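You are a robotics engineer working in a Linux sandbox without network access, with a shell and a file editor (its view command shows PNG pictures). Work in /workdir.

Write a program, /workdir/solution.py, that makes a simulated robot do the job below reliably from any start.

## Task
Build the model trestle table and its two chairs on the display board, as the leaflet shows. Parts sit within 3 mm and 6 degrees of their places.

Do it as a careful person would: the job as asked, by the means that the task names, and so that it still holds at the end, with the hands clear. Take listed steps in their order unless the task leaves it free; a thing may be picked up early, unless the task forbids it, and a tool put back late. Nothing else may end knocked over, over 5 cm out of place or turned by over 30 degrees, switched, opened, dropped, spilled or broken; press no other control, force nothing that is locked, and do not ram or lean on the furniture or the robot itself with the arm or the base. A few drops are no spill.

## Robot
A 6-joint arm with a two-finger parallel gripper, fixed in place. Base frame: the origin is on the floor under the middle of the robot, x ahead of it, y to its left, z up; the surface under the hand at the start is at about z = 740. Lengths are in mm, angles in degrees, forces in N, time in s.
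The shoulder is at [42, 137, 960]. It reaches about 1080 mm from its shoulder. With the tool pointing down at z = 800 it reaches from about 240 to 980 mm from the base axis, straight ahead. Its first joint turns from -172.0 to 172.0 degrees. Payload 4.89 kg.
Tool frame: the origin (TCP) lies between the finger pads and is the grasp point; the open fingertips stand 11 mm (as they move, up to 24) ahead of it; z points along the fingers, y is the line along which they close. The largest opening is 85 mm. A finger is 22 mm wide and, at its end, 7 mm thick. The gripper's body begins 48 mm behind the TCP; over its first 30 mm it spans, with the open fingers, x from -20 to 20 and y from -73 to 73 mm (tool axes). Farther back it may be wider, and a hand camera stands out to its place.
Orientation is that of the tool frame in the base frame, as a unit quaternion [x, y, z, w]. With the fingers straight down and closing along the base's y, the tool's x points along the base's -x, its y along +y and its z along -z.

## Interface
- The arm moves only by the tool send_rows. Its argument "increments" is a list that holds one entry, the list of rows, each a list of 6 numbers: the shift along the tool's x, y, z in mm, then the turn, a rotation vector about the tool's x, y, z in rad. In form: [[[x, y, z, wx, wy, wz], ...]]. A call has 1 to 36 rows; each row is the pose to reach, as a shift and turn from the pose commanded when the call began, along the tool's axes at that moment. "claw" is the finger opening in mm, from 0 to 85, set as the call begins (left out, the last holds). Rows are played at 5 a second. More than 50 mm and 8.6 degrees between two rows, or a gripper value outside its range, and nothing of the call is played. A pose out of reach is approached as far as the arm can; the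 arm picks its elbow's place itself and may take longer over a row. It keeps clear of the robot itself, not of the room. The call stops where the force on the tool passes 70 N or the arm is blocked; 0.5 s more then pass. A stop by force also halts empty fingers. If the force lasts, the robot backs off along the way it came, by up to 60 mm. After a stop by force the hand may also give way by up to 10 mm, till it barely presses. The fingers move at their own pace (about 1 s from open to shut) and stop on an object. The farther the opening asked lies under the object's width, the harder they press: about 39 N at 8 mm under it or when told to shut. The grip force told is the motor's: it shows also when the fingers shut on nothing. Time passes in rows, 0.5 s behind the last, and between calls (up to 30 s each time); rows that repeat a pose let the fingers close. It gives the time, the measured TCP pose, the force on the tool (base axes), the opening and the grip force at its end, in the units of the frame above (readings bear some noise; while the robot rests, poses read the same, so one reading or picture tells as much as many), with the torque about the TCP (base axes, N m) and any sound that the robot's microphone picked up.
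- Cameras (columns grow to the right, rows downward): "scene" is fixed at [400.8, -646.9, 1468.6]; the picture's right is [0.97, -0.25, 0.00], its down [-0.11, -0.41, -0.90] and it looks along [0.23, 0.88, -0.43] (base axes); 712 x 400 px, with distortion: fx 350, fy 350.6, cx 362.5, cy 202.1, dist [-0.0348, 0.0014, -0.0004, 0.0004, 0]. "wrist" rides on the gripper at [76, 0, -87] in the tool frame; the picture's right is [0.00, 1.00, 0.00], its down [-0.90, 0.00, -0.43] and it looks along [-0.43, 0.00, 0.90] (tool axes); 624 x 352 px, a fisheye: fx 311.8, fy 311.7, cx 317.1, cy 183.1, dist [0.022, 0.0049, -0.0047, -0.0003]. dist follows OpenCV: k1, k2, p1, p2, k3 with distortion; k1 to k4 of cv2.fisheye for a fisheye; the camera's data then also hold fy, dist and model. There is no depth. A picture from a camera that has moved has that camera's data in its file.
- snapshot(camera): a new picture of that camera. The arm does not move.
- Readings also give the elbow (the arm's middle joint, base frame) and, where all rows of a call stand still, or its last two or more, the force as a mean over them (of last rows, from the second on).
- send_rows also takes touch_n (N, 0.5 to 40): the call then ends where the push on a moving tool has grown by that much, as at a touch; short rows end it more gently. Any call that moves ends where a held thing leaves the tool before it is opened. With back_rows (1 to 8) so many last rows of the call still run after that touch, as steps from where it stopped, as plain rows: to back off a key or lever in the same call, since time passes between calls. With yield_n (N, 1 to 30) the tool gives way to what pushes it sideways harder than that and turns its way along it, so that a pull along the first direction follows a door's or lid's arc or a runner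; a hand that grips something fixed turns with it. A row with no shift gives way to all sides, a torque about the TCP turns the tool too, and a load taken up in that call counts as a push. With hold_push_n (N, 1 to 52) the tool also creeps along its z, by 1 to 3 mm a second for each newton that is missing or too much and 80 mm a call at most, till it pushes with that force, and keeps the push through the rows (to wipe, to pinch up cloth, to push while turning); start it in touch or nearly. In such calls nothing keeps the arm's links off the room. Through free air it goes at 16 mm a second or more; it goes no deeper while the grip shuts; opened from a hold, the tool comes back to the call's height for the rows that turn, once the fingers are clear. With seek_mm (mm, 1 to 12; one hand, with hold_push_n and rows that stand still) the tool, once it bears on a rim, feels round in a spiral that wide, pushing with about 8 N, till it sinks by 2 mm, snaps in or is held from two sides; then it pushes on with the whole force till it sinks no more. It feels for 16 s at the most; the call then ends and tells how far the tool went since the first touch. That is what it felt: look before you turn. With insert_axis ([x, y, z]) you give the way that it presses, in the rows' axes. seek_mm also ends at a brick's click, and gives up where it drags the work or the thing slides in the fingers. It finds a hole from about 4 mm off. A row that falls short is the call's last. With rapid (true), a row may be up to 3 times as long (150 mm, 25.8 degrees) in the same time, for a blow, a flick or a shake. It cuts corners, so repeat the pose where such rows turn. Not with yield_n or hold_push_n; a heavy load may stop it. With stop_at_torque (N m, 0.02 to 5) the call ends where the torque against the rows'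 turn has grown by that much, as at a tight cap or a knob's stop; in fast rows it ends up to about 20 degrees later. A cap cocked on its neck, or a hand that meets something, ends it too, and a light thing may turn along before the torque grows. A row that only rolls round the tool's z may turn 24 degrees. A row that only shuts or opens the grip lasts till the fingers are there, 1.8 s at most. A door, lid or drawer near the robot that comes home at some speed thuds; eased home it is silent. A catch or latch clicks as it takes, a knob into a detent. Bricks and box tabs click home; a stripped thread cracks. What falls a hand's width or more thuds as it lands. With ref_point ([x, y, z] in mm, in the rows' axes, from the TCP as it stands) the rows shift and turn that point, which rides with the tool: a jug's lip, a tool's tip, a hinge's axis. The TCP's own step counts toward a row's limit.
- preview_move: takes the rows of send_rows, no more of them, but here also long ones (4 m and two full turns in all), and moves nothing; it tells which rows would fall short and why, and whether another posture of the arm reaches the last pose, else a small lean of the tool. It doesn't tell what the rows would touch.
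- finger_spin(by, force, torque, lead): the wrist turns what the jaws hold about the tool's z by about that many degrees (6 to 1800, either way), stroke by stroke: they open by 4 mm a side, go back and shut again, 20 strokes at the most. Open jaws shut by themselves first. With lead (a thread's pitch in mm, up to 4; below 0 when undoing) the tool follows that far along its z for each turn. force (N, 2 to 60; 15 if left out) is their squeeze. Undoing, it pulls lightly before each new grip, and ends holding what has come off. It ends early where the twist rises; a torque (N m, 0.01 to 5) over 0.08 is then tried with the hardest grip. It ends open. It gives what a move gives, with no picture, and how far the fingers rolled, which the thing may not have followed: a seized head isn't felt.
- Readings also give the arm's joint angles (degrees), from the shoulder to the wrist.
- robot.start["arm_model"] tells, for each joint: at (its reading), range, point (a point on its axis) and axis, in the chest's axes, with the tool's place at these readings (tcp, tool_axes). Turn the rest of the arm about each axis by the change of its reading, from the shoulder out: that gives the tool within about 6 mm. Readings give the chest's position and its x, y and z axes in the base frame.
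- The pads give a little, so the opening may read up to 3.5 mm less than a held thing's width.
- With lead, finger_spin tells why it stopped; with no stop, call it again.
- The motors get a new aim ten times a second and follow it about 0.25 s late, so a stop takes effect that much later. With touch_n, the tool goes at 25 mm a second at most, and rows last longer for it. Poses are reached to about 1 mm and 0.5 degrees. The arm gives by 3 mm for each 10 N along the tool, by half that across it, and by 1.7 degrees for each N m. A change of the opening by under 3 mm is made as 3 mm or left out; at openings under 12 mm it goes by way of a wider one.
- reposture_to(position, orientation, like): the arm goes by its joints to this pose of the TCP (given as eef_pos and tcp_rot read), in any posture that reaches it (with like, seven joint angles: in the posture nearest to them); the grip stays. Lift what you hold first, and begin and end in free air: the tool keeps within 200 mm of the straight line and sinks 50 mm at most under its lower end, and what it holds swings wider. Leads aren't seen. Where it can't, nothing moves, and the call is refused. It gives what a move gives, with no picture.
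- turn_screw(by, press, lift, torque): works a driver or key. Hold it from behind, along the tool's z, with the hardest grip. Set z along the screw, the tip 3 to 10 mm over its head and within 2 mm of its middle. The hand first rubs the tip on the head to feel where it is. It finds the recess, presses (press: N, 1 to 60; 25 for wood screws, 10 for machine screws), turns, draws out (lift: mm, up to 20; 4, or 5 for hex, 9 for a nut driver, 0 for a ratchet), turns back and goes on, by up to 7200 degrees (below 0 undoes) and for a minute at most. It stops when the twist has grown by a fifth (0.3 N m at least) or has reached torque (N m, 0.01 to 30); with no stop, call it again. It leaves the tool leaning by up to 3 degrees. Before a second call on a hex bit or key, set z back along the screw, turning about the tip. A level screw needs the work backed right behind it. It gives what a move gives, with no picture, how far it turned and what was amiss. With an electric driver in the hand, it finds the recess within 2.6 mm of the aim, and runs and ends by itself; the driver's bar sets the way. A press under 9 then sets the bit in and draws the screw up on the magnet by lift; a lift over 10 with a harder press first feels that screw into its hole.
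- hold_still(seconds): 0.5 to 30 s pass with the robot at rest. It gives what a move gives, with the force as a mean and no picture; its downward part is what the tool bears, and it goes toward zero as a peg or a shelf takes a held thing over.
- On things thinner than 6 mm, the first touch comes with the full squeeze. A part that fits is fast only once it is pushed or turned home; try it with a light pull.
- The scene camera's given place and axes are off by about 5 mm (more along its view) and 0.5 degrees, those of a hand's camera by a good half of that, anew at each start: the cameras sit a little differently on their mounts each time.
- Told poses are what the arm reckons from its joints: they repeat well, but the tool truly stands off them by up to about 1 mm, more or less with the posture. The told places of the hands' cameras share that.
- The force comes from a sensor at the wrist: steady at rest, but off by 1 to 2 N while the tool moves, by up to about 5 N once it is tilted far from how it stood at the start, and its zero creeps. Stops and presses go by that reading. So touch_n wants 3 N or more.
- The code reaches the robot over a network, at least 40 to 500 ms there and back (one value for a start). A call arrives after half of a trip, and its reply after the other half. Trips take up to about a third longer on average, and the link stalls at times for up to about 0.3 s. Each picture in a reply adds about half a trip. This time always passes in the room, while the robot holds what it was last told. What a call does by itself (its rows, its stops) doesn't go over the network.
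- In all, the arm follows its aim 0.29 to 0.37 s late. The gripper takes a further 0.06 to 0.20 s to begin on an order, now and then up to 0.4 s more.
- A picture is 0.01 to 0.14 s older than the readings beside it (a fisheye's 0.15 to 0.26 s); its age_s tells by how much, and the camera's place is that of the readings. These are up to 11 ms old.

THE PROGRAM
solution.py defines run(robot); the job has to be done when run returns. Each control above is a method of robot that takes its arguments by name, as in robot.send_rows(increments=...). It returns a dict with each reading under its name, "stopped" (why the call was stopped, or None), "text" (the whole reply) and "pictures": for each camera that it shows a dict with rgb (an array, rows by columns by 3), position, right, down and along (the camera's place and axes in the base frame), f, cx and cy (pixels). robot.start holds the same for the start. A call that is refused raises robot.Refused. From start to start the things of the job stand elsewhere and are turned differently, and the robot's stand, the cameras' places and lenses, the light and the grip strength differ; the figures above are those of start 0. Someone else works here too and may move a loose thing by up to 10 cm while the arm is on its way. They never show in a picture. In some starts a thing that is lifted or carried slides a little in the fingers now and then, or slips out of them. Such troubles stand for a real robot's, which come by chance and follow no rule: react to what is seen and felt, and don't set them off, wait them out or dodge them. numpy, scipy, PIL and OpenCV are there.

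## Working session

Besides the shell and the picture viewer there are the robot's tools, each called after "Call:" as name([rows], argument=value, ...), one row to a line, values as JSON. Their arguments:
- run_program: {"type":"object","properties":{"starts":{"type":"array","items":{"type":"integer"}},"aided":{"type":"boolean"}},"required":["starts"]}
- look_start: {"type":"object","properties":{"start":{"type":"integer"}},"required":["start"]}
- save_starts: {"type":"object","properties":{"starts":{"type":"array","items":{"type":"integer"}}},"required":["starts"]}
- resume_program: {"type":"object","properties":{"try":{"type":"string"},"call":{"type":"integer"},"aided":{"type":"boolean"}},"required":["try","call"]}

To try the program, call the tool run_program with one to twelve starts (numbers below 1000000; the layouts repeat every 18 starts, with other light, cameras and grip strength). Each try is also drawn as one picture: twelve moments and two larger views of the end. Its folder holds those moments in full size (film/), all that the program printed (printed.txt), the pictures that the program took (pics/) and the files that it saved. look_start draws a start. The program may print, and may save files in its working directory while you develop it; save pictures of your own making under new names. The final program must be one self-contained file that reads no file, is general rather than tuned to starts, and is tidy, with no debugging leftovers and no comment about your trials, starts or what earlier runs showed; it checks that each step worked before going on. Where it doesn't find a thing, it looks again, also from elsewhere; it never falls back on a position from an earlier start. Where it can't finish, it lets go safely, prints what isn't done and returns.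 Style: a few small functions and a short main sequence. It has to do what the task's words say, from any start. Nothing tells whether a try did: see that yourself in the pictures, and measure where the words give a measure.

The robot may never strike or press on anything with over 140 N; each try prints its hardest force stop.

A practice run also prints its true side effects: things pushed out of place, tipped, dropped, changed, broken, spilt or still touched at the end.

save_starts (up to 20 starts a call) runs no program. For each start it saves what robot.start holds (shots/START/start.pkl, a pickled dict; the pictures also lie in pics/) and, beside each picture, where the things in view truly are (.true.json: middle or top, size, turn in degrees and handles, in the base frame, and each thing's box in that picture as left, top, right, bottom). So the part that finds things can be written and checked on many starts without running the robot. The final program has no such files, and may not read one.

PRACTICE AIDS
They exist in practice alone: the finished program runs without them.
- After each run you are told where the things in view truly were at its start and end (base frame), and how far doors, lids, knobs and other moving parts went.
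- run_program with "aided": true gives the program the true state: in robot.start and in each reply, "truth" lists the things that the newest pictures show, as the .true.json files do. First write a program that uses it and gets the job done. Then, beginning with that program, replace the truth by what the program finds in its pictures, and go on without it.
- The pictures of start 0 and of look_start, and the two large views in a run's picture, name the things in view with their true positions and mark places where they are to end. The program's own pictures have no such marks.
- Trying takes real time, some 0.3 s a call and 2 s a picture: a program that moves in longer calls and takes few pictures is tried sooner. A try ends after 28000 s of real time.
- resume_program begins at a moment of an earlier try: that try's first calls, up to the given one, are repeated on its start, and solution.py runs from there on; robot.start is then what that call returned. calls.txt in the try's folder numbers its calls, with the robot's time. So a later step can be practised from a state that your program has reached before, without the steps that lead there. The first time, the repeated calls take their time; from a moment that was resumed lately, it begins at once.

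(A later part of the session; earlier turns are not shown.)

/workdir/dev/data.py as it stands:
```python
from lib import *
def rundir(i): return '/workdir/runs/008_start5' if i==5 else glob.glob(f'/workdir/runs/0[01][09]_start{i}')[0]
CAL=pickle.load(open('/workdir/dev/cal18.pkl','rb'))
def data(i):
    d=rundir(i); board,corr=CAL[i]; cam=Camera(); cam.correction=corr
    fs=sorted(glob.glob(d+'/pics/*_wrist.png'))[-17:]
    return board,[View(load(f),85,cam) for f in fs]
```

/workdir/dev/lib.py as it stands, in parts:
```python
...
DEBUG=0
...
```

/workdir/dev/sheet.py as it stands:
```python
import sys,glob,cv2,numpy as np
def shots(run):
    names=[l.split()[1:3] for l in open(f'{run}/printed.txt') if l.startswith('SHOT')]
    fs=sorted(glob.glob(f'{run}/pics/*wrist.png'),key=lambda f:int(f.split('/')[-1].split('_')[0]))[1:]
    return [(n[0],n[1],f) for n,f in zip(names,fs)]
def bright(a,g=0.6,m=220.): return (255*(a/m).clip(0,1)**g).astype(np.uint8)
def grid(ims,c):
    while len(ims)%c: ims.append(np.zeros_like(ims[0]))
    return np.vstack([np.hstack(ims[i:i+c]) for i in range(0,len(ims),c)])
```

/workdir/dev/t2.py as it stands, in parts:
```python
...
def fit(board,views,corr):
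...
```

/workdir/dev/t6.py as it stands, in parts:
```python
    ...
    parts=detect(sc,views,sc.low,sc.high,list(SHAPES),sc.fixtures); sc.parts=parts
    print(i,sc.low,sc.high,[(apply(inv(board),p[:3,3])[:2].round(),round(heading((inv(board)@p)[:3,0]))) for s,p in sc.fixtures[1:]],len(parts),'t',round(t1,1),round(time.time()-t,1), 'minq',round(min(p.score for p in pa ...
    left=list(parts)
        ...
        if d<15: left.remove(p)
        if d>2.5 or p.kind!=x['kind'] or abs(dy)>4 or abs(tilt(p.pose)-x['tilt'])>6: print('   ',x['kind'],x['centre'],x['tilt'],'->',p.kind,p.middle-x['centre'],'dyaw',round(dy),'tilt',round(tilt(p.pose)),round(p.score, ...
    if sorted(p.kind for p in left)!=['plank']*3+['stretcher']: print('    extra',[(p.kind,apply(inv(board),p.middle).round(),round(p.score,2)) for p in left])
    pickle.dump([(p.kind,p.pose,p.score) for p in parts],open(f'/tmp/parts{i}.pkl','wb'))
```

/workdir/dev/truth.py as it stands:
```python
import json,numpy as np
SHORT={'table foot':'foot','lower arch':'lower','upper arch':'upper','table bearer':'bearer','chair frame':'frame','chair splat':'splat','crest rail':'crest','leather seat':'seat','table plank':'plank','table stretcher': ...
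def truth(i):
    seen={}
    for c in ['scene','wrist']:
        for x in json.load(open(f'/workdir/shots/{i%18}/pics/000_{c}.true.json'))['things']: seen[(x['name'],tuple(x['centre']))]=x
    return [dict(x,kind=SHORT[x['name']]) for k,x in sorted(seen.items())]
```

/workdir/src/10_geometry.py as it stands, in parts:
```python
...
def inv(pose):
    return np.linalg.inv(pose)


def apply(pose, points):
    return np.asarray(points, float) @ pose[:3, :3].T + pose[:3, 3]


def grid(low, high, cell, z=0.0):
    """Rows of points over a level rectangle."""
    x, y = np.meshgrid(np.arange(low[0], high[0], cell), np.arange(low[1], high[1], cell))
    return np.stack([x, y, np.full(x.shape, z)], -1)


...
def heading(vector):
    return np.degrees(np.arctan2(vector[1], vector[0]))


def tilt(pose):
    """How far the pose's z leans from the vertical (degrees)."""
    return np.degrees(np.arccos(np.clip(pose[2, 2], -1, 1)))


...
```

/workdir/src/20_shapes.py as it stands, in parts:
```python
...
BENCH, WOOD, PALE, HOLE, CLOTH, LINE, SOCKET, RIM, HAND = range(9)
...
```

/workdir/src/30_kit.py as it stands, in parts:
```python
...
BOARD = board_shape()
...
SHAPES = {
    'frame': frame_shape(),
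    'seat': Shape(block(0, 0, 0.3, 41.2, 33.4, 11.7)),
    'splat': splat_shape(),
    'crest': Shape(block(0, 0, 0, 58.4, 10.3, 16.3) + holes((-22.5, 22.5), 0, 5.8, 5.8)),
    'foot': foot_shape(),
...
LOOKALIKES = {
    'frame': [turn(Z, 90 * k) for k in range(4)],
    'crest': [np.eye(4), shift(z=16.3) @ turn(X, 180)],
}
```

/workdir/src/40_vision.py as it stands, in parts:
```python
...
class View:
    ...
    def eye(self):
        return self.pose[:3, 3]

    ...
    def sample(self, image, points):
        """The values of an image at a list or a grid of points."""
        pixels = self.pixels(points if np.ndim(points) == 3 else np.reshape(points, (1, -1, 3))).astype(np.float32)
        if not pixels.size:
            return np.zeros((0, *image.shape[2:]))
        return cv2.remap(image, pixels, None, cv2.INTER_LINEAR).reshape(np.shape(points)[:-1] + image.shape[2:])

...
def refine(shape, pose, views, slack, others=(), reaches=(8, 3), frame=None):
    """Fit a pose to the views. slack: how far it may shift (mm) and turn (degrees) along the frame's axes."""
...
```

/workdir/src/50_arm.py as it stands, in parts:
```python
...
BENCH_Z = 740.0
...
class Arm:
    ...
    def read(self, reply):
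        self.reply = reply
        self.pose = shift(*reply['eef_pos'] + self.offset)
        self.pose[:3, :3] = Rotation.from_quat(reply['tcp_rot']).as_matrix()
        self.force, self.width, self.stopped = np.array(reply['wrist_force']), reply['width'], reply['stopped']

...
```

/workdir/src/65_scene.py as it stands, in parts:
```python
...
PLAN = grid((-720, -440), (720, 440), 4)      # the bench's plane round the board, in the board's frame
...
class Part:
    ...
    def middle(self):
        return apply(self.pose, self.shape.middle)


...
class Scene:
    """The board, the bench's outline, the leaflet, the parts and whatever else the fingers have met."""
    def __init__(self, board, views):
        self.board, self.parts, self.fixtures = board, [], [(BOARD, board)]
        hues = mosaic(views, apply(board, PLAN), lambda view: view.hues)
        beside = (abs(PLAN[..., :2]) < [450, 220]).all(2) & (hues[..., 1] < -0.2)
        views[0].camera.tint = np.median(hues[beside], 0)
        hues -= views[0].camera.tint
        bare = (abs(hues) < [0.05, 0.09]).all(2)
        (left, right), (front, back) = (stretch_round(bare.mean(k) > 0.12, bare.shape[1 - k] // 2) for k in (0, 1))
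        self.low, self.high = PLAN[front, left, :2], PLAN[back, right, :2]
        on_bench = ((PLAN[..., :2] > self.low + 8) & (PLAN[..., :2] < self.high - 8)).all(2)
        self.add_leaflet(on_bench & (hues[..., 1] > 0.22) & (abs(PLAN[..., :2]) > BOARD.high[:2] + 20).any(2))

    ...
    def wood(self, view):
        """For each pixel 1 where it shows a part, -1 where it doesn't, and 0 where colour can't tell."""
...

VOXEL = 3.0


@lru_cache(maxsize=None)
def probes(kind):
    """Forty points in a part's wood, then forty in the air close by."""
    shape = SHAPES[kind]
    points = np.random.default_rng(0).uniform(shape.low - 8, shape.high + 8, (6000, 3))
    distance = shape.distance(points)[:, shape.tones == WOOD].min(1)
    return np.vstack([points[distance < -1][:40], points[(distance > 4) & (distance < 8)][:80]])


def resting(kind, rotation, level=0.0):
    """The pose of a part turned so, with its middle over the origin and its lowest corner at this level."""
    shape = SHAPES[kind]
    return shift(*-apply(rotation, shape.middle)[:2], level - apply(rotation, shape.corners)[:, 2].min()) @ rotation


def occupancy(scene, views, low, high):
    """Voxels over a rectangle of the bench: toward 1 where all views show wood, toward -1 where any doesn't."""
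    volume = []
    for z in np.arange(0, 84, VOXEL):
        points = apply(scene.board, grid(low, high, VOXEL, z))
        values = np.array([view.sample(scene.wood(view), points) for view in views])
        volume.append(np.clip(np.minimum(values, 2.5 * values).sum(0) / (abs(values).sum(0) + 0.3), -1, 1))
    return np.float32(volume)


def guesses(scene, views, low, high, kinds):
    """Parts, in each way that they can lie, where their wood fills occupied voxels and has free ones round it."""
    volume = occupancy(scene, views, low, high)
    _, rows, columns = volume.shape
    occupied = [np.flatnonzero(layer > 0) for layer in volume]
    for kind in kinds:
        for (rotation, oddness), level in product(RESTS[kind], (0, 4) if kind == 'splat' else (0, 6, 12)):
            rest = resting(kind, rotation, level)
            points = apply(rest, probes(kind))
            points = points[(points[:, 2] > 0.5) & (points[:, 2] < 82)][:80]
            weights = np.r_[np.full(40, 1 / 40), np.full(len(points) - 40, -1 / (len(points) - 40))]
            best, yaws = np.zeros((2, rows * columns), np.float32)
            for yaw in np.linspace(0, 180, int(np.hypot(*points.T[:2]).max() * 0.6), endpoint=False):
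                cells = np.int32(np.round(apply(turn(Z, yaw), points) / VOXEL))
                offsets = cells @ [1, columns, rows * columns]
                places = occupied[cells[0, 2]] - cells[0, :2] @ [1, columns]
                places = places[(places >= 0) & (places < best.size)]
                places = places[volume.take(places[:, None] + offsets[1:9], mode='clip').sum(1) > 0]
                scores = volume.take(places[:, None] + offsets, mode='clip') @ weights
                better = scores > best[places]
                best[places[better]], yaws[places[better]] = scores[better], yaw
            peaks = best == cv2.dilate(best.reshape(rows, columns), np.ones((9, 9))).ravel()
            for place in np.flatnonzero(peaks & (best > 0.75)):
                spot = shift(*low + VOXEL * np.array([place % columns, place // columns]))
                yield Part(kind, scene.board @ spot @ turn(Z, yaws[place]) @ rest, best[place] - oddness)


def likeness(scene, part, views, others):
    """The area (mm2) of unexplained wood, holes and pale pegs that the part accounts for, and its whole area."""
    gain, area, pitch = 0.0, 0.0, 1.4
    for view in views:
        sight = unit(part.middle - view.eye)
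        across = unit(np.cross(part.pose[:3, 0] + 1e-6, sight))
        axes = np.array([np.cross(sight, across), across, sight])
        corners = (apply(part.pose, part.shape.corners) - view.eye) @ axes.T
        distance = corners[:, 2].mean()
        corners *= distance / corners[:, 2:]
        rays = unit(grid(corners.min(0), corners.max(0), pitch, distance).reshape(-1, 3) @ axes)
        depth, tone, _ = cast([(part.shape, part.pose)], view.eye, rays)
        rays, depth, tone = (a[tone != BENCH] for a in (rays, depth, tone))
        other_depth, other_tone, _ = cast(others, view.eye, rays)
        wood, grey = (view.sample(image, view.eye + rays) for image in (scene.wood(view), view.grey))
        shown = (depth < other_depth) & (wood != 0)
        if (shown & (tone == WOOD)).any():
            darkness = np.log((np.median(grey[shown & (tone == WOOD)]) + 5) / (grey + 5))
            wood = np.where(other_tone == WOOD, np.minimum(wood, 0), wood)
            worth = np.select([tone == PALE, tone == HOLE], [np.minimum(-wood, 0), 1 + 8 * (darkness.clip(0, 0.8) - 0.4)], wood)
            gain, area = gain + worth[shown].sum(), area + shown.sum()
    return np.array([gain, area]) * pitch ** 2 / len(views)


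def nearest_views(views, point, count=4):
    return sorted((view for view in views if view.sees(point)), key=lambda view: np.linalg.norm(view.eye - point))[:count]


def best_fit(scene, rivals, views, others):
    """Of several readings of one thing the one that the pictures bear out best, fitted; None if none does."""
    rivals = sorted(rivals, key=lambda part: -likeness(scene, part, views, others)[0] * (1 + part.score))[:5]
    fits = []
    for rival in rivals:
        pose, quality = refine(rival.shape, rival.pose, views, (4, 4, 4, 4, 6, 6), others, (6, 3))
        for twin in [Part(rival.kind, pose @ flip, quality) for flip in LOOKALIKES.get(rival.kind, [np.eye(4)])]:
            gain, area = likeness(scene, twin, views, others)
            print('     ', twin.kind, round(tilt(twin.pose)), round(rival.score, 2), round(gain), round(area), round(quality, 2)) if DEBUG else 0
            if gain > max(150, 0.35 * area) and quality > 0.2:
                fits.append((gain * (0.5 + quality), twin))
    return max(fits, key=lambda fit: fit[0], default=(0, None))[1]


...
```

View /tmp/o.png

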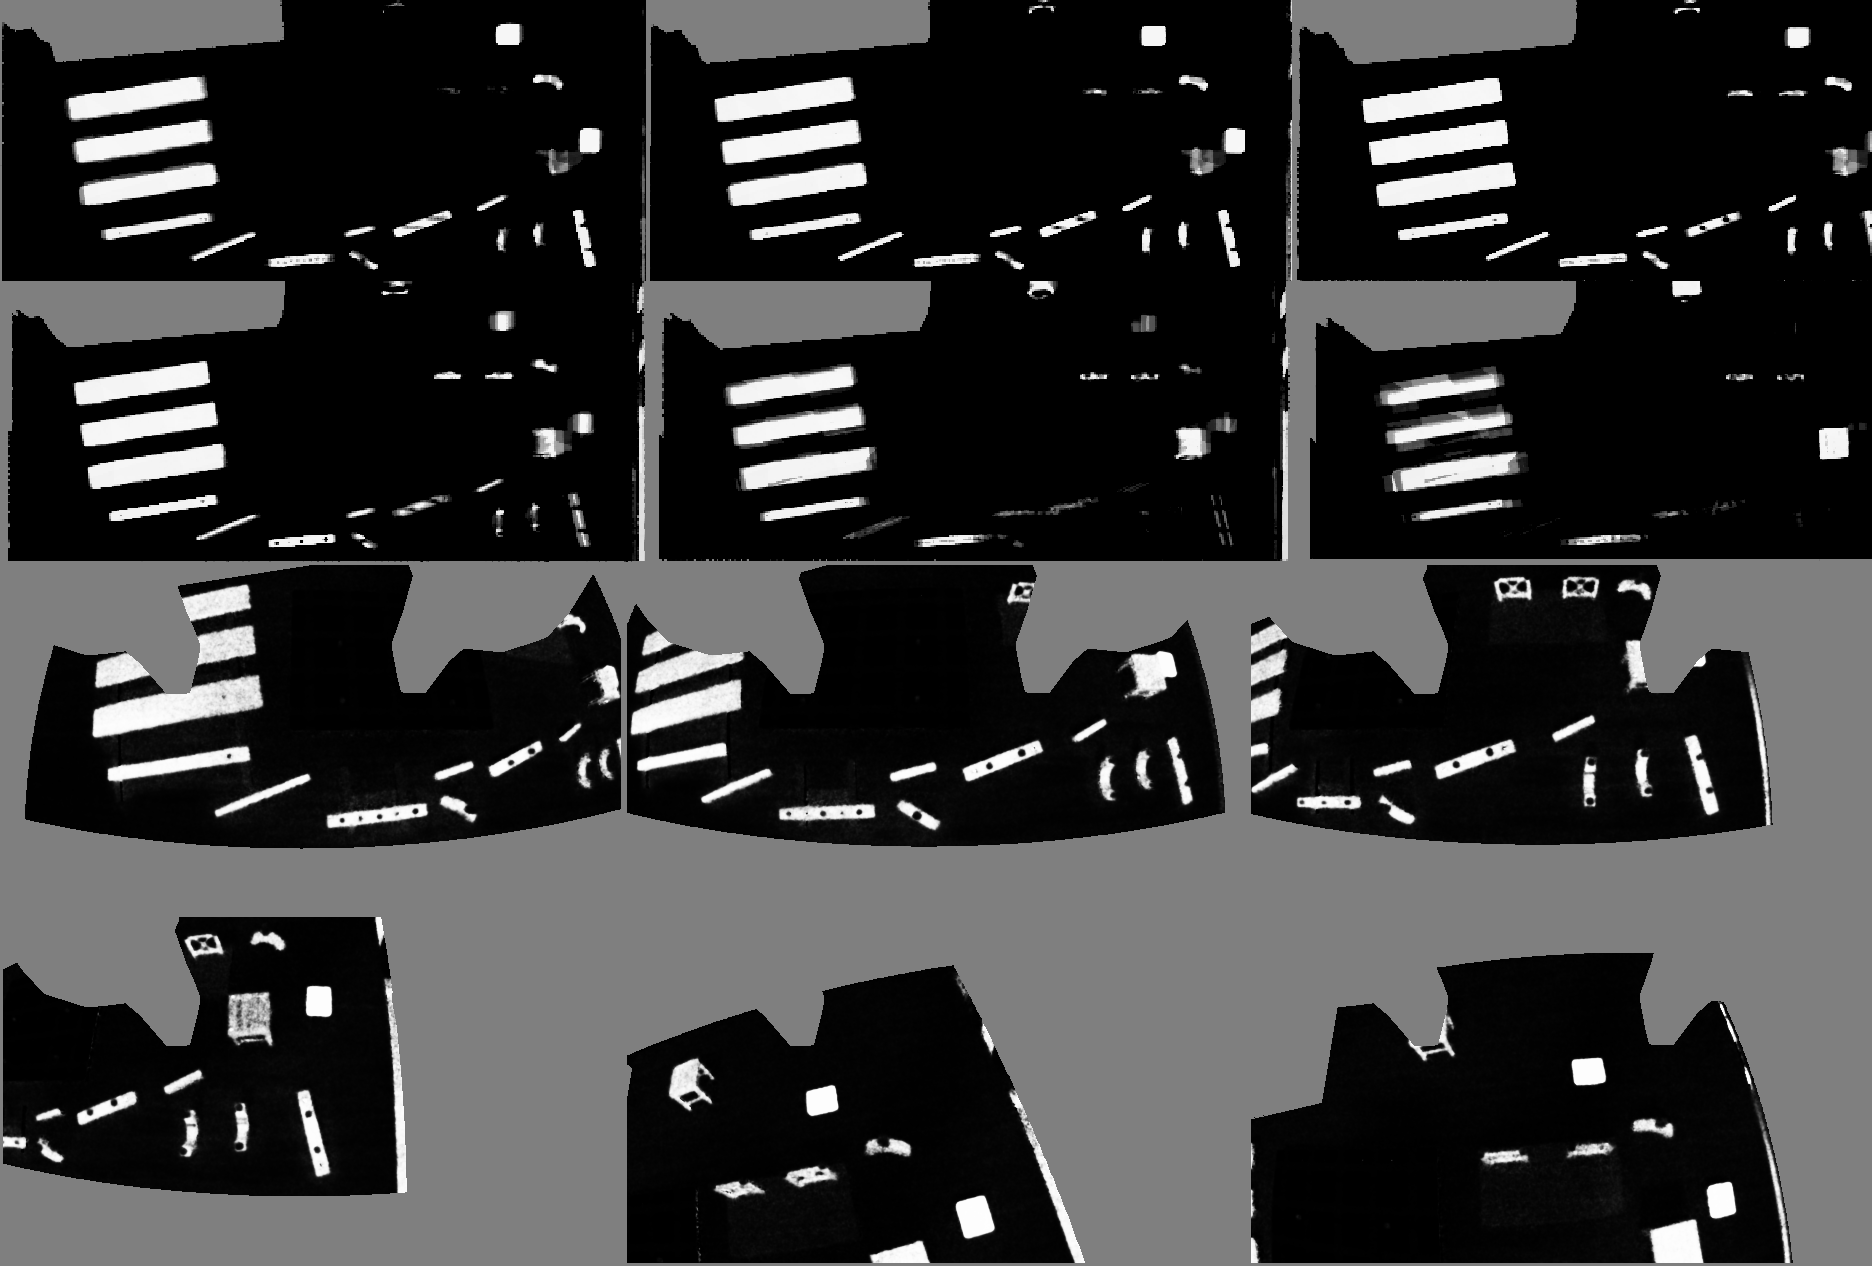

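```bash
cd /workdir && python - <<'E'
s=open('src/65_scene.py').read()
old=s[s.index("@lru_cache(maxsize=None)\ndef probes"):s.index("def resting(")]
new='''def probes(kind, pose):
    """Forty points in the wood of a part at this pose, then forty in the air beside them."""
    shape, random = SHAPES[kind], np.random.default_rng(0)
    points = random.uniform(shape.low, shape.high, (1000, 3))
    inside = apply(pose, points[shape.distance(points)[:, shape.tones == WOOD].min(1) < -0.5][:40])
    points = inside[random.integers(40, size=1500)] + random.uniform(-20, 20, (1500, 3)) * [1, 1, 0]
    corners = apply(pose, shape.corners)
    distance = np.maximum(corners.min(0) - points, points - corners.max(0))[:, :2].max(1)
    return np.vstack([inside, points[(distance > 4.5) & (distance < 9)][:40]])


'''
s=s.replace(old,new)
s=s.replace('''            points = apply(rest, probes(kind))
            points = points[(points[:, 2] > 0.5) & (points[:, 2] < 82)][:80]
            weights = np.r_[np.full(40, 1 / 40), np.full(len(points) - 40, -1 / (len(points) - 40))]
''','''            points = probes(kind, rest)
''')
s=s.replace("mode='clip') @ weights","mode='clip') @ np.repeat([1 / 40, -1 / 40], 40)")
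s=s.replace("best > 0.75","best > 1.15").replace("(0, 6, 12)","(0, 12)")
s=s.replace("gain, area, pitch = 0.0, 0.0, 1.4","gain, area, pitch = 0.0, 0.0, 2.5 if part.kind == 'plank' else 1.4")
s=s.replace("self.low, self.high = PLAN[front, left, :2], PLAN[back, right, :2]","self.low, self.high = PLAN[front, left + 4, :2] - 3, PLAN[back, right - 4, :2]")
old=s[s.index("def best_fit"):]
new='''def nearby(bodies, part, reach=70):
    """The bodies that come so close to the part."""
    span = np.linalg.norm(part.shape.high - part.shape.middle) + reach
    return [(shape, pose) for shape, pose in bodies if box_distance(shape, pose, part.middle) < span]


def box_distance(shape, pose, points):
    local = apply(inv(pose), points)
    return np.maximum(shape.low - local, local - shape.high).max(-1)


def best_fit(scene, rivals, views, others):
    """Of several readings of one thing the one that the pictures bear out best, fitted; None if none does."""
    others, fits = nearby(others, rivals[0]), []
    gains = np.array([likeness(scene, part, views, others)[0] * (1 + part.score) for part in rivals])
    for k in np.argsort(-gains)[:4]:
        if gains[k] > max(200, 0.6 * gains.max()):
            kind = rivals[k].kind
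            pose, quality = refine(SHAPES[kind], rivals[k].pose, views, (4, 4, 4, 4, 6, 6), others, (6, 3))
            for twin in [Part(kind, pose @ flip, quality) for flip in LOOKALIKES.get(kind, [np.eye(4)])]:
                gain, area = likeness(scene, twin, views, others)
                print('     ', twin.kind, round(tilt(twin.pose)), round(rivals[k].score, 2), round(gain), round(area), round(quality, 2)) if DEBUG else 0
                if gain > max(150, 0.35 * area) and quality > 0.25:
                    fits.append((gain * (0.5 + quality), twin))
    return max(fits, key=lambda fit: fit[0], default=(0, None))[1]


def detect(scene, views, low, high, kinds, others):
    """The parts that the views show within a rectangle of the bench, apart from the others that are known."""
    pool, found = sorted(guesses(scene, views, low, high, kinds), key=lambda part: -part.score), []
    print(len(pool)) if DEBUG else 0
    while pool:
        rivals = [part for part, shares in zip(pool, same_spot(pool[0], pool)) if shares]
        near = nearest_views(views, pool[0].middle)
        part = best_fit(scene, rivals[:12], near, others + [(part.shape, part.pose) for part in found]) if near else None
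        print('  ->', part and (part.kind, part.middle.round())) if DEBUG else 0
        found += [part] if part else []
        pool = [rest for rest, shares in zip(pool, same_spot(part or pool[0], pool)) if not shares and rest is not pool[0]]
    return found


def same_spot(part, parts):
    """Which of the parts have their middle in, over or under this one."""
    middles = np.array([other.middle for other in parts]) * [1, 1, 0] + part.middle * Z
    return box_distance(part.shape, part.pose, middles) < 6
'''
s=s.replace(old,new)
open('src/65_scene.py','w').write(s)
s=open('src/10_geometry.py').read()
s=s.replace("    return np.linalg.inv(pose)\n","    back = np.eye(4)\n    back[:3, :3], back[:3, 3] = pose[:3, :3].T, -pose[:3, 3] @ pose[:3, :3]\n    return back\n")
open('src/10_geometry.py','w').write(s)
E
cd dev && export OMP_NUM_THREADS=1 OPENBLAS_NUM_THREADS=1 && (python t6.py 0 1 2 3 4 5 6 7 8 > /tmp/a.txt & python t6.py 9 10 11 12 13 14 15 16 17 > /tmp/b.txt; wait); cat /tmp/a.txt /tmp/b.txt | sed 's/np.float64//g; s/array//g' | cut -c1-260
```

```text
0 [-587. -271.] [592. 436.] [(([-286.,  184.]), 4)] 19 t 0.3 6.9 minq 0.45
    lower [484.0, 205.0, 766.0] 0 -> crest [ -0.65   0.12 -19.42] dyaw -2 tilt 7 0.45
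    lower [630.0, 244.0, 766.0] 0 -> upper [ 97.54 -65.22  -7.31] dyaw 78 tilt 1 0.71
    bearer [306.0, 360.0, 748.0] 0 -> foot [ 1.57 -6.26 -0.42] dyaw 13 tilt 102 0.59
    bearer [449.0, 325.0, 760.0] 0 -> bearer [0.23 0.09 0.3 ] dyaw 0 tilt 6 0.72
    extra [('plank', ([-331.,   48.,   17.]), (0.54)), ('plank', ([-349.,  -30.,   16.]), (0.45)), ('plank', ([-366., -108.,   17.]), (0.59)), ('stretcher', ([-384., -186.,   18.]), (0.74)), ('crest', ([ 127., -210.,    7.]), (0.45))]
1 [-587. -263.] [600. 436.] [(([-306.,  186.]), -3)] 15 t 0.2 5.8 minq 0.38
    frame [730.0, 337.0, 769.0] 0 -> frame [-2.59 -0.56 -0.23] dyaw -1 tilt 3 0.48
    splat [840.0, 412.0, 776.0] 0 -> seat [ 59.11  52.35 -28.6 ] dyaw -46 tilt 1 0.81
    lower [499.0, 332.0, 766.0] 0 -> foot [ 141.41 -116.05  -16.05] dyaw -85 tilt 4 0.77
    lower [571.0, 222.0, 766.0] 0 -> foot [ 69.41  -6.05 -16.05] dyaw -2 tilt 4 0.77
    bearer [287.0, 469.0, 748.0] 0 -> bearer [1.18 0.47 7.51] dyaw -41 tilt 84 0.43
    bearer [339.0, 513.0, 758.0] 9 -> foot [-2.75  5.45 -4.72] dyaw -62 tilt 87 0.38
    upper [740.0, 267.0, 759.0] 0 -> plank [-401.96  540.17   -2.48] dyaw 75 tilt 1 0.48
    upper [820.0, 508.0, 759.0] 0 -> plank [-419.03  350.41   -4.42] dyaw -37 tilt 1 0.47
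2 [-583. -263.] [596. 436.] [(([-212.,  222.]), -2)] 19 t 0.2 6.5 minq 0.43
    upper [701.0, 636.0, 759.0] 0 -> upper [ 154.45 -132.13   -0.13] dyaw -54 tilt 0 0.75
3 [-587. -271.] [600. 436.] [(([-242.,  170.]), 2)] 16 t 0.2 6.4 minq 0.31
    splat [772.0, 338.0, 776.0] 0 -> foot [-120.73  -81.92  -31.64] dyaw 51 tilt 97 0.54
    splat [840.0, 270.0, 776.0] 0 -> crest [124.09  88.56 -28.42] dyaw -3 tilt 4 0.31
    crest [820.0, 135.0, 748.0] 0 -> upper [-35.8  -46.15  11.63] dyaw -60 tilt 2 0.66
    lower [811.0, -12.0, 766.0] 0 -> upper [-26.8  100.85  -6.37] dyaw -58 tilt 2 0.66
    lower [961.0, 357.0, 766.0] 0 -> crest [  3.09   1.56 -18.42] dyaw 5 tilt 4 0.31
    foot [652.0, 251.0, 750.0] 0 -> foot [-0.73  5.08 -5.64] dyaw -7 tilt 97 0.54
    upper [563.0, 137.0, 759.0] 0 -> upper [221.2  -48.15   0.63] dyaw 8 tilt 2 0.66
    extra [('plank', ([-372.,   57.,   17.]), (0.58)), ('plank', ([-349.,  -20.,   16.]), (0.46)), ('plank', ([-326.,  -97.,   17.]), (0.45)), ('stretcher', ([-303., -173.,   17.]), (0.66)), ('crest', ([358., 239.,   7.]), (0.31)), ('crest', ([ -11., -271.,   
4 [-583. -263.] [608. 436.] [(([-254.,  180.]), 0)] 17 t 0.2 7.1 minq 0.46
    crest [536.0, -427.0, 748.0] 0 -> crest [ 5.81 72.92  0.09] dyaw 55 tilt 1 0.8
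    lower [571.0, -195.0, 766.0] 0 -> crest [ -0.93   0.65 -19.5 ] dyaw 4 tilt 6 0.46
    lower [872.0, -434.0, 766.0] 0 -> bearer [-187.66  260.17   -5.62] dyaw -88 tilt 9 0.63
    bearer [684.0, -174.0, 760.0] 0 -> bearer [0.34 0.17 0.38] dyaw 0 tilt 9 0.63
    upper [389.0, -546.0, 759.0] 0 -> crest [ 68.66 -41.19 -12.75] dyaw -19 tilt 90 0.47
    upper [466.0, -590.0, 761.0] 16 -> crest [ -8.34   2.81 -14.75] dyaw -73 tilt 90 0.47
    extra [('plank', ([-315.,  -92.,   16.]), (0.59)), ('plank', ([-315.,  -12.,   16.]), (0.6)), ('plank', ([-315.,   68.,   16.]), (0.63)), ('stretcher', ([-315., -172.,   17.]), (0.75)), ('crest', ([ 114., -206.,    7.]), (0.46)), ('crest', ([471.,  -8.,   
5 [-587. -263.] [596. 436.] [(([-286.,  172.]), 5)] 14 t 0.2 6.0 minq 0.5
    frame [772.0, 231.0, 769.0] 0 -> frame [ 1.54 -1.18 -2.06] dyaw 0 tilt 0 0.67
    splat [737.0, 444.0, 776.0] 0 -> seat [160.75  -1.09 -30.75] dyaw 1 tilt 1 0.84
    splat [805.0, 376.0, 776.0] 0 -> seat [ 92.75  66.91 -30.75] dyaw 1 tilt 1 0.84
    seat [864.0, 197.0, 747.0] 0 -> seat [ 1.49 -1.5  -2.43] dyaw 0 tilt 1 0.84
    seat [896.0, 444.0, 747.0] 0 -> seat [ 1.75 -1.09 -1.75] dyaw 1 tilt 1 0.84
    lower [408.0, 337.0, 766.0] 0 -> bearer [-82.68  81.51  -6.59] dyaw 35 tilt 3 0.62
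    lower [885.0, 328.0, 766.0] 0 -> foot [-156.6  -254.16  -17.58] dyaw -61 tilt 1 0.8
    bearer [241.0, 535.0, 748.0] 90 -> bearer [ 0.69 -0.16 -0.73] dyaw -44 tilt 90 0.67
    foot [727.0, 76.0, 750.0] 0 -> foot [ 1.4  -2.16 -1.58] dyaw 0 tilt 1 0.8
    upper [614.0, 182.0, 759.0] 0 -> stretcher [-429.12  465.65   -2.98] dyaw -78 tilt 4 0.67
    upper [668.0, 141.0, 759.0] 0 -> stretcher [-483.12  506.65   -2.98] dyaw -83 tilt 4 0.67
6 [-583. -271.] [604. 436.] [(([-212.,  200.]), -2)] 18 t 0.2 6.9 minq 0.43
    splat [716.0, 356.0, 776.0] 0 -> lower [-142.78  -62.29  -10.66] dyaw -29 tilt 1 0.7
    lower [498.0, 110.0, 766.0] 0 -> foot [ 58.56  56.32 -16.43] dyaw -41 tilt 1 0.8
    upper [515.0, 617.0, 759.0] 0 -> plank [-299.58  205.9    -2.45] dyaw 11 tilt 0 0.61
    upper [642.0, 108.0, 747.0] 90 -> upper [ 0.41  0.65 -0.36] dyaw -75 tilt 87 0.72
    extra [('plank', ([-361.,    7.,   16.]), (0.49)), ('plank', ([-372.,  -71.,   17.]), (0.58)), ('plank', ([-349.,   87.,   16.]), (0.61)), ('stretcher', ([-383., -151.,   17.]), (0.75)), ('crest', ([ 143., -271.,    8.]), (0.43))]
7 [-583. -271.] [600. 436.] [(([-150.,  218.]), -1)] 18 t 0.2 6.5 minq 0.41
    splat [870.0, 311.0, 776.0] 0 -> upper [ 14.29 -78.54 -23.67] dyaw 11 tilt 88 0.51
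    upper [745.0, 42.0, 759.0] 0 -> upper [139.29 190.46  -6.67] dyaw 15 tilt 88 0.51
    upper [885.0, 232.0, 753.0] 82 -> upper [-0.71  0.46 -0.67] dyaw 21 tilt 88 0.51
8 [-583. -263.] [604. 436.] [(([-258.,  180.]), 2)] 16 t 0.2 6.4 minq 0.42
    frame [669.0, 383.0, 769.0] 0 -> frame [ 0.67  1.4  -2.02] dyaw 0 tilt 1 0.68
    frame [751.0, 316.0, 769.0] 0 -> frame [-0.13 -0.11 -2.86] dyaw 0 tilt 0 0.7
    splat [853.0, 416.0, 776.0] 0 -> seat [   5.07 -120.92  -30.98] dyaw -89 tilt 0 0.76
    lower [533.0, 357.0, 766.0] 0 -> foot [-60.39 -44.46 -17.14] dyaw 74 tilt 3 0.76
    bearer [251.0, 524.0, 748.0] 0 -> foot [ 8.37 -2.04  2.18] dyaw 22 tilt 83 0.56
    bearer [397.0, 445.0, 760.0] 0 -> foot [ 4.51 -6.77 -1.69] dyaw -12 tilt 91 0.42
    upper [789.0, 212.0, 759.0] 0 -> plank [-531.61  551.34   -2.87] dyaw -33 tilt 0 0.52
    upper [908.0, 298.0, 760.0] 18 -> plank [-539.38  577.9    -4.31] dyaw -61 tilt 0 0.57
9 [-587. -263.] [600. 436.] [(([-220.,  190.]), -6)] 15 t 0.3 6.2 minq 0.37
    crest [722.0, 266.0, 748.0] 0 -> foot [-192.52   30.69    2.26] dyaw -24 tilt 2 0.71
    lower [613.0, 314.0, 766.0] 0 -> foot [-83.52 -17.31 -15.74] dyaw 26 tilt 2 0.71
    lower [686.0, 201.0, 766.0] 0 -> foot [-156.52   95.69  -15.74] dyaw 82 tilt 2 0.71
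    bearer [437.0, 397.0, 760.0] 0 -> foot [ 6.71  0.77 -1.54] dyaw 36 tilt 86 0.37
    upper [916.0, 462.0, 759.0] 0 -> plank [-535.66  360.39   -2.75] dyaw 40 tilt 0 0.5
    upper [955.0, 355.0, 759.0] 0 -> plank [-574.66  467.39   -2.75] dyaw 24 tilt 0 0.5
10 [-587. -263.] [596. 436.] [(([-230.,  178.]), -4)] 18 t 0.2 6.1 minq 0.38
    splat [780.0, 389.0, 776.0] 0 -> crest [  8.53 161.14 -27.39] dyaw 14 tilt 1 0.72
    splat [851.0, 325.0, 776.0] 0 -> seat [130.07 -10.07 -28.48] dyaw -28 tilt 2 0.72
    upper [825.0, 46.0, 759.0] 0 -> crest [ 0.59 -1.74 -6.99] dyaw 3 tilt 3 0.38
    upper [848.0, 95.0, 760.0] 12 -> crest [ 2.97 -0.09 -8.83] dyaw 1 tilt 3 0.42
11 [-587. -263.] [600. 436.] [(([-242.,  202.]), -2)] 16 t 0.2 6.1 minq 0.37
    frame [677.0, 275.0, 769.0] 0 -> frame [-2.07 -1.37  0.59] dyaw -1 tilt 1 0.46
    splat [684.0, 484.0, 776.0] 0 -> crest [-144.3   -98.87  -31.63] dyaw -20 tilt 5 0.37
    splat [778.0, 465.0, 776.0] 0 -> seat [ 87.94  46.47 -27.87] dyaw 49 tilt 2 0.85
    crest [359.0, 357.0, 748.0] 0 -> crest [-1.07 -1.93  1.31] dyaw -1 tilt 0 0.76
    lower [540.0, 383.0, 766.0] 0 -> crest [ -0.3    2.13 -21.63] dyaw 7 tilt 5 0.37
    bearer [600.0, 663.0, 748.0] 0 -> crest [ -60.3  -277.87   -3.63] dyaw -1 tilt 5 0.37
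    foot [467.0, 268.0, 750.0] 0 -> foot [-0.46 -2.19  1.12] dyaw 0 tilt 3 0.75
    upper [424.0, 376.0, 759.0] 0 -> crest [115.7    9.13 -14.63] dyaw 45 tilt 5 0.37
    upper [728.0, 147.0, 759.0] 0 -> crest [-1.76 -3.81  3.49] dyaw 10 tilt 3 0.48
    extra [('plank', ([-333.,   14.,   17.]), (0.49)), ('plank', ([-347.,  -64.,   18.]), (0.57)), ('plank', ([-317.,   92.,   17.]), (0.53)), ('stretcher', ([-363., -143.,   18.]), (0.69)), ('crest', ([188., -91.,   4.]), (0.37))]
12 [-587. -271.] [596. 436.] [(([-266.,  182.]), 1)] 15 t 0.2 5.9 minq 0.37
    splat [768.0, 329.0, 776.0] 0 -> seat [ 94.85 -20.05 -29.12] dyaw 5 tilt 2 0.77
    splat [834.0, 259.0, 776.0] 0 -> seat [ 28.85  49.95 -29.12] dyaw 5 tilt 2 0.77
    lower [499.0, 233.0, 766.0] 0 -> foot [-90.59 117.64  -4.68] dyaw -85 tilt 94 0.44
    lower [615.0, 140.0, 766.0] 0 -> foot [-50.54 -54.42 -15.31] dyaw -63 tilt 1 0.74
    bearer [401.0, 354.0, 760.0] 0 -> foot [ 7.41 -3.36  1.32] dyaw -57 tilt 94 0.44
    upper [474.0, 169.0, 759.0] 0 -> crest [-143.67  101.64  -10.26] dyaw -3 tilt 7 0.42
    upper [768.0, 133.0, 759.0] 0 -> crest [-437.67  137.64  -10.26] dyaw 4 tilt 7 0.42
    extra [('plank', ([-334.,   83.,   17.]), (0.52)), ('plank', ([-318.,    4.,   16.]), (0.37)), ('plank', ([-301.,  -75.,   18.]), (0.46)), ('stretcher', ([-285., -151.,   18.]), (0.63)), ('crest', ([ -29., -271.,    9.]), (0.42))]
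13 [-583. -271.] [596. 436.] [(([-238.,  160.]), 6)] 19 t 0.2 7.1 minq 0.4
    lower [723.0, 74.0, 766.0] 0 -> crest [  0.18   1.74 -19.32] dyaw 0 tilt 6 0.51
    bearer [340.0, 360.0, 760.0] 0 -> foot [-9.11  4.24 -6.03] dyaw 15 tilt 94 0.4
    bearer [381.0, 385.0, 760.0] 0 -> foot [-0.58  8.72 -2.93] dyaw 31 tilt 93 0.41
    upper [716.0, 463.0, 759.0] 0 -> upper [126.27 -91.41   1.43] dyaw -5 tilt 1 0.74
    extra [('plank', ([-346.,  -35.,   16.]), (0.49)), ('plank', ([-355.,   45.,   16.]), (0.61)), ('plank', ([-337., -113.,   17.]), (0.54)), ('stretcher', ([-327., -194.,   16.]), (0.69)), ('crest', ([ 439., -132.,    7.]), (0.51))]
14 [-595. -263.] [608. 436.] [(([-182.,  204.]), 3)] 14 t 0.2 5.8 minq 0.46
    splat [715.0, 444.0, 776.0] 0 -> seat [ -34.03 -235.96  -29.4 ] dyaw -82 tilt 1 0.85
    splat [782.0, 374.0, 776.0] 0 -> seat [-101.03 -165.96  -29.4 ] dyaw -82 tilt 1 0.85
    lower [841.0, 428.0, 766.0] 0 -> foot [-215.76 -299.38  -21.99] dyaw -44 tilt 96 0.46
    lower [938.0, 397.0, 766.0] 0 -> foot [-312.76 -268.38  -21.99] dyaw -60 tilt 96 0.46
    foot [625.0, 133.0, 750.0] 0 -> foot [ 0.24 -4.38 -5.99] dyaw -34 tilt 96 0.46
    upper [718.0, 258.0, 759.0] 0 -> plank [-479.28  481.91   -2.94] dyaw -18 tilt 0 0.52
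    upper [772.0, 136.0, 759.0] 0 -> stretcher [-586.26  544.77   -2.55] dyaw -43 tilt 5 0.72
15 [-587. -271.] [592. 436.] [(([-198.,  200.]), 2)] 16 t 0.2 6.3 minq 0.37
    splat [734.0, 361.0, 776.0] 0 -> crest [-105.38 -161.7   -27.73] dyaw -63 tilt 2 0.83
    splat [804.0, 296.0, 776.0] 0 -> crest [  81.88 -102.11  -29.5 ] dyaw 32 tilt 1 0.37
    lower [842.0, 123.0, 766.0] 0 -> crest [ -0.13  -1.04 -18.3 ] dyaw -1 tilt 4 0.37
    lower [886.0, 193.0, 766.0] 0 -> crest [ -0.12   0.89 -19.5 ] dyaw -1 tilt 1 0.37
    upper [735.0, 495.0, 759.0] 0 -> crest [ 150.88 -301.11  -12.5 ] dyaw -41 tilt 1 0.37
    upper [771.0, 409.0, 759.0] 0 -> crest [ 114.88 -215.11  -12.5 ] dyaw 9 tilt 1 0.37
    extra [('plank', ([-330.,   14.,   16.]), (0.45)), ('plank', ([-340.,  -65.,   18.]), (0.54)), ('plank', ([-318.,   93.,   17.]), (0.57)), ('stretcher', ([-352., -144.,   17.]), (0.73)), ('crest', ([469.,  66.,   7.]), (0.37)), ('crest', ([489., -16.,   8.
16 [-583. -263.] [596. 436.] [(([-256.,  166.]), -5)] 15 t 0.2 5.6 minq 0.44
    splat [737.0, 373.0, 776.0] 0 -> seat [121.28   3.3  -29.34] dyaw 42 tilt 1 0.79
    splat [805.0, 305.0, 776.0] 0 -> seat [ 53.28  71.3  -29.34] dyaw 42 tilt 1 0.79
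    lower [711.0, 506.0, 766.0] 0 -> foot [-319.98 -146.17  -16.5 ] dyaw -40 tilt 97 0.48
    bearer [387.0, 356.0, 760.0] 0 -> foot [  4.02   3.83 -10.5 ] dyaw 3 tilt 97 0.48
    bearer [400.0, 222.0, 748.0] 0 -> foot [-8.71  7.16 -0.04] dyaw -16 tilt 97 0.44
    upper [659.0, 372.0, 759.0] 0 -> plank [-371.27  377.88   -2.14] dyaw -76 tilt 0 0.59
    upper [786.0, 401.0, 759.0] 0 -> plank [-498.27  348.88   -2.14] dyaw 72 tilt 0 0.59
17 [-587. -263.] [604. 436.] [(([-168.,  192.]), -3)] 17 t 0.2 6.7 minq 0.32
    lower [688.0, 245.0, 766.0] 0 -> foot [ -5.03 -91.04 -15.57] dyaw -81 tilt 0 0.74
    lower [870.0, 346.0, 766.0] 0 -> foot [-187.03 -192.04  -15.57] dyaw -53 tilt 0 0.74
    bearer [300.0, 544.0, 755.0] 6 -> foot [ 8.13  1.56 -3.74] dyaw 55 tilt 93 0.48
    upper [689.0, 317.0, 759.0] 0 -> crest [ 75.92 282.8   -7.44] dyaw -14 tilt 1 0.32
    upper [766.0, 600.0, 759.0] 0 -> crest [-1.08 -0.2  -7.44] dyaw 3 tilt 1 0.32
```

```bash
cd /workdir && python - <<'E'
s=open('src/65_scene.py').read()
s=s.replace('''    volume = []
    for z in np.arange(0, 84, VOXEL):
        points = apply(scene.board, grid(low, high, VOXEL, z))
        values = np.array([view.sample(scene.wood(view), points) for view in views])
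''','''    volume, masks = [], []
    for view in views:
        size = 2 * int(CLOSE * view.focal[0] / (view.eye[2] - BENCH_Z)) + 1
        disc = cv2.getStructuringElement(cv2.MORPH_ELLIPSE, (size, size))
        masks.append(np.where(scene.wood(view), cv2.morphologyEx(cv2.dilate(scene.wood(view), np.ones((DIL,DIL))), cv2.MORPH_CLOSE, disc), 0))
    for z in np.arange(0, 84, VOXEL):
        points = apply(scene.board, grid(low, high, VOXEL, z))
        values = np.array([view.sample(mask, points) for view, mask in zip(views, masks)])
''').replace("2.5 * values","NEG * values").replace("best > 1.15","best > THR").replace("VOXEL = 3.0","VOXEL = 3.0\nCLOSE,DIL,NEG,THR=5,1,1.5,0.8")
open('src/65_scene.py','w').write(s)
E
cat > dev/t8.py <<'E'
import lib
from data import *
from truth import truth
lib.CLOSE,lib.DIL,lib.NEG=float(sys.argv[1]),int(sys.argv[2]),float(sys.argv[3])
S={};n=[]
for i in (1,3,5,8,11,12,14):
    board,views=data(i); views=views[7:]
    sc=Scene(board,views); G=list(guesses(sc,views,sc.low,sc.high,list(SHAPES))); n.append(len(G))
    for x in truth(i):
        g=[p.score for p in G if p.kind==x['kind'] and np.linalg.norm(p.middle-x['centre'])<9 and abs(tilt(p.pose)-x['tilt'])<25]
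        S.setdefault(x['kind'],[]).append(max(g,default=0))
print(sys.argv[1:],n)
for k,v in S.items(): print('  ',k,np.sort(v)[[0,1,2,4,7,-1]])
E
cd dev; export OMP_NUM_THREADS=1 OPENBLAS_NUM_THREADS=1; (python t8.py 5 1 1.5 >/tmp/a.txt & python t8.py 5 3 1.5 > /tmp/b.txt; wait); cat /tmp/a.txt /tmp/b.txt;  (python t8.py 7 3 2.5 >/tmp/a.txt & python t8.py 7 1 1 > /tmp/b.txt; wait); cat /tmp/a.txt /tmp/b.txt
```

```text
['5', '1', '1.5'] [2208, 1946, 2084, 2185, 2201, 1932, 1802]
   frame [1.44 1.5  1.54 1.55 1.57 1.64]
   splat [1.07 1.09 1.14 1.22 1.27 1.43]
   crest [1.5  1.56 1.58 1.61 1.7  1.83]
   seat [1.55 1.61 1.7  1.72 1.75 1.9 ]
   lower [0.   1.12 1.16 1.36 1.4  1.61]
   bearer [1.16 1.49 1.53 1.72 1.84 1.9 ]
   foot [1.63 1.63 1.65 1.7  1.78 1.88]
   upper [1.   1.19 1.28 1.36 1.4  1.54]
['5', '3', '1.5'] [2523, 2551, 2450, 2455, 2479, 2449, 2237]
   frame [1.41 1.45 1.49 1.53 1.56 1.72]
   splat [1.22 1.26 1.27 1.35 1.38 1.54]
   crest [1.52 1.53 1.55 1.59 1.75 1.9 ]
   seat [1.43 1.46 1.5  1.53 1.61 1.73]
   lower [1.46 1.46 1.49 1.58 1.64 1.75]
   bearer [1.45 1.53 1.65 1.76 1.87 1.94]
   foot [1.56 1.65 1.67 1.77 1.84 1.94]
   upper [1.18 1.51 1.55 1.59 1.63 1.83]
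['7', '3', '2.5'] [2596, 2664, 2579, 2591, 2652, 2653, 2374]
   frame [1.52 1.64 1.65 1.69 1.71 1.84]
   splat [1.3  1.31 1.33 1.42 1.47 1.59]
   crest [1.65 1.65 1.68 1.77 1.83 1.93]
   seat [1.58 1.6  1.61 1.65 1.7  1.8 ]
   lower [1.48 1.54 1.55 1.66 1.75 1.84]
   bearer [1.42 1.55 1.68 1.8  1.88 1.94]
   foot [1.7  1.72 1.78 1.82 1.9  1.94]
   upper [1.32 1.62 1.64 1.68 1.71 1.89]
['7', '1', '1'] [2046, 1754, 1943, 2084, 1983, 1792, 1669]
   frame [1.28 1.34 1.38 1.38 1.4  1.49]
   splat [1.01 1.02 1.03 1.06 1.08 1.23]
   crest [1.35 1.35 1.43 1.46 1.58 1.75]
   seat [1.36 1.4  1.46 1.56 1.62 1.78]
   lower [1.09 1.15 1.39 1.4  1.44 1.62]
   bearer [1.16 1.45 1.48 1.64 1.78 1.84]
   foot [1.53 1.56 1.57 1.61 1.71 1.83]
   upper [1.01 1.3  1.31 1.38 1.42 1.57]
```

```bash
cd /workdir && python - <<'E'
s=open('src/65_scene.py').read()
s=s.replace("CLOSE * view","7 * view").replace("(DIL,DIL)","(3, 3)").replace("NEG * values","2.5 * values").replace("best > THR","best > 1.15").replace("\nCLOSE,DIL,NEG,THR=5,1,1.5,0.8","")
old=s[s.index("def detect("):]
new='''def detect(scene, views, low, high, kinds, others):
    """The parts that the views show within a rectangle of the bench, apart from the others that are known."""
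    pool, found = sorted(guesses(scene, views, low, high, kinds), key=lambda part: -part.score), []
    middles = np.array([part.middle for part in pool]).reshape(-1, 3)
    covers = np.array([covered(part.shape, part.pose, middles) for part in pool])
    left = np.ones(len(pool), bool)
    for shape, pose in others:
        left &= ~covered(shape, pose, middles) | (shape is BOARD)
    while left.any():
        lead = left.argmax()
        rivals = [pool[k] for k in np.flatnonzero(left & (covers[lead] | covers[:, lead]))]
        rivals = [part for k, part in enumerate(rivals) if sum(part.kind == ahead.kind for ahead in rivals[:k]) < 3]
        near = nearest_views(views, middles[lead])
        part = best_fit(scene, rivals, near, others + [(part.shape, part.pose) for part in found]) if near else None
        print('  ->', part and (part.kind, part.middle.round())) if DEBUG else 0
        found += [part] if part else []
        left &= ~(covered(part.shape, part.pose, middles) if part else covers[lead])
        left[lead] = False
    return found


def covered(shape, pose, points):
    """Which points lie in, over or under a body's box."""
    return box_distance(shape, pose, points * [1, 1, 0] + apply(pose, shape.middle) * Z) < 6
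'''
s=s.replace(old,new)
open('src/65_scene.py','w').write(s)
s=open('dev/t6.py').read()
s=s.replace("print(i,sc.low,sc.high,[(apply(inv(board),p[:3,3])[:2].round(),round(heading((inv(board)@p)[:3,0]))) for s,p in sc.fixtures[1:]],len(parts),'t',round(t1,1),","print(i,len(parts),'t',")
s=s.replace("d>2.5 or","d>4 or").replace("abs(dy)>4 or abs(tilt(p.pose)-x['tilt'])>6","(abs(dy)>5 and x['tilt']<45) or abs(tilt(p.pose)-x['tilt'])>10")
s=s.replace("p.kind,p.middle-x['centre'],","p.kind,round(d),").replace("for p in left])","for p in left if p.kind not in('plank','stretcher')],len(left))")
open('dev/t6.py','w').write(s)
E
cat > dev/all6.sh <<'E'
cd /workdir/dev; export OMP_NUM_THREADS=1 OPENBLAS_NUM_THREADS=1; (python t6.py 0 1 2 3 4 5 6 7 8 > /tmp/a.txt & python t6.py 9 10 11 12 13 14 15 16 17 > /tmp/b.txt; wait); cat /tmp/a.txt /tmp/b.txt | sed 's/np.float64//g; s/array//g; s/\.0,/,/g' | cut -c1-200 | head -70
E
bash dev/all6.sh
```

```text
0 19 t 8.9 minq 0.45
    frame [772, -32, 769.0] 0 -> frame 5 dyaw 0 tilt 4 0.52
    seat [916, 183, 747.0] 0 -> seat 6 dyaw -89 tilt 15 0.46
    lower [630, 244, 766.0] 0 -> upper 118 dyaw 78 tilt 1 0.71
1 16 t 9.1 minq 0.42
    splat [840, 412, 776.0] 0 -> seat 84 dyaw -47 tilt 1 0.81
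    lower [499, 332, 766.0] 0 -> lower 131 dyaw -83 tilt 1 0.76
    bearer [287, 469, 748.0] 0 -> bearer 6 dyaw 7 tilt 86 0.48
    upper [740, 267, 759.0] 0 -> plank 673 dyaw 75 tilt 1 0.48
    upper [820, 508, 759.0] 0 -> plank 546 dyaw -37 tilt 2 0.47
2 19 t 10.3 minq 0.44
    upper [701, 636, 759.0] 0 -> upper 203 dyaw -54 tilt 1 0.74
3 17 t 10.2 minq 0.32
    splat [772, 338, 776.0] 0 -> foot 151 dyaw 51 tilt 2 0.77
    splat [840, 270, 776.0] 0 -> upper 190 dyaw 5 tilt 1 0.65
    crest [820, 135, 748.0] 0 -> upper 60 dyaw -60 tilt 1 0.65
    seat [867, 33, 747.0] 0 -> seat 2 dyaw 16 tilt 1 0.32
    lower [811, -12, 766.0] 0 -> upper 104 dyaw -58 tilt 1 0.65
    lower [961, 357, 766.0] 0 -> upper 321 dyaw 13 tilt 1 0.65
    extra [('crest', ([  45., -271.,    8.]), (0.44)), ('crest', ([ -49., -271.,    8.]), (0.46))] 6
4 19 t 10.9 minq 0.42
    crest [536, -427, 748.0] 0 -> crest 73 dyaw 55 tilt 1 0.8
    upper [389, -546, 759.0] 0 -> upper 88 dyaw 53 tilt 16 0.68
    extra [] 5
5 14 t 9.7 minq 0.5
    splat [737, 444, 776.0] 0 -> seat 164 dyaw 1 tilt 1 0.84
    splat [805, 376, 776.0] 0 -> seat 118 dyaw 1 tilt 1 0.84
    lower [408, 337, 766.0] 0 -> bearer 116 dyaw 35 tilt 1 0.63
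    lower [885, 328, 766.0] 0 -> foot 299 dyaw -61 tilt 1 0.8
    upper [614, 182, 759.0] 0 -> stretcher 633 dyaw -78 tilt 4 0.67
    upper [668, 141, 759.0] 0 -> stretcher 700 dyaw -83 tilt 4 0.67
6 18 t 10.1 minq 0.49
    lower [498, 110, 766.0] 0 -> foot 83 dyaw -41 tilt 1 0.8
    upper [515, 617, 759.0] 0 -> plank 364 dyaw 11 tilt 0 0.61
7 19 t 9.7 minq 0.41
    lower [830, -24, 766.0] 0 -> crest 19 dyaw 1 tilt 9 0.69
    upper [745, 42, 759.0] 0 -> crest 107 dyaw -78 tilt 9 0.69
    extra [('crest', ([ 533., -175.,    8.]), (0.69))] 5
8 16 t 9.7 minq 0.29
    splat [853, 416, 776.0] 0 -> foot 131 dyaw 56 tilt 89 0.29
    seat [858, 295, 747.0] 0 -> foot 32 dyaw -35 tilt 89 0.29
    lower [533, 357, 766.0] 0 -> foot 77 dyaw 74 tilt 3 0.76
    upper [789, 212, 759.0] 0 -> foot 130 dyaw -53 tilt 89 0.29
    upper [908, 298, 760.0] 18 -> foot 23 dyaw -80 tilt 89 0.29
    extra [('foot', ([452.,  40.,   7.]), (0.29))] 5
9 16 t 8.9 minq 0.4
    crest [722, 266, 748.0] 0 -> lower 120 dyaw -50 tilt 0 0.64
    lower [686, 201, 766.0] 0 -> foot 184 dyaw 82 tilt 2 0.7
    upper [916, 462, 759.0] 0 -> plank 646 dyaw 40 tilt 0 0.5
    upper [955, 355, 759.0] 0 -> plank 741 dyaw 24 tilt 0 0.5
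10 19 t 9.8 minq 0.45
    splat [780, 389, 776.0] 0 -> splat 96 dyaw 0 tilt 0 0.58
11 18 t 9.5 minq 0.39
    splat [684, 484, 776.0] 0 -> lower 178 dyaw -27 tilt 1 0.64
    splat [778, 465, 776.0] 0 -> seat 103 dyaw 49 tilt 2 0.85
    bearer [600, 663, 748.0] 0 -> crest 11 dyaw 0 tilt 1 0.4
    upper [424, 376, 759.0] 0 -> crest 8 dyaw 1 tilt 1 0.39
12 16 t 10.0 minq 0.38
    splat [768, 329, 776.0] 0 -> splat 98 dyaw 0 tilt 0 0.65
    lower [499, 233, 766.0] 0 -> upper 71 dyaw -18 tilt 3 0.74
    lower [615, 140, 766.0] 0 -> foot 76 dyaw -63 tilt 1 0.76
    upper [768, 133, 759.0] 0 -> stretcher 669 dyaw 16 tilt 4 0.64
13 19 t 10.5 minq 0.44
    upper [716, 463, 759.0] 0 -> upper 156 dyaw -5 tilt 1 0.74
14 15 t 9.7 minq 0.3
    splat [715, 444, 776.0] 0 -> seat 240 dyaw -81 tilt 1 0.85
    splat [782, 374, 776.0] 0 -> seat 196 dyaw -81 tilt 1 0.85
    lower [841, 428, 766.0] 0 -> foot 366 dyaw -10 tilt 2 0.76
    lower [938, 397, 766.0] 0 -> bearer 375 dyaw -47 tilt 90 0.3
    upper [718, 258, 759.0] 0 -> bearer 261 dyaw -4 tilt 90 0.3
```

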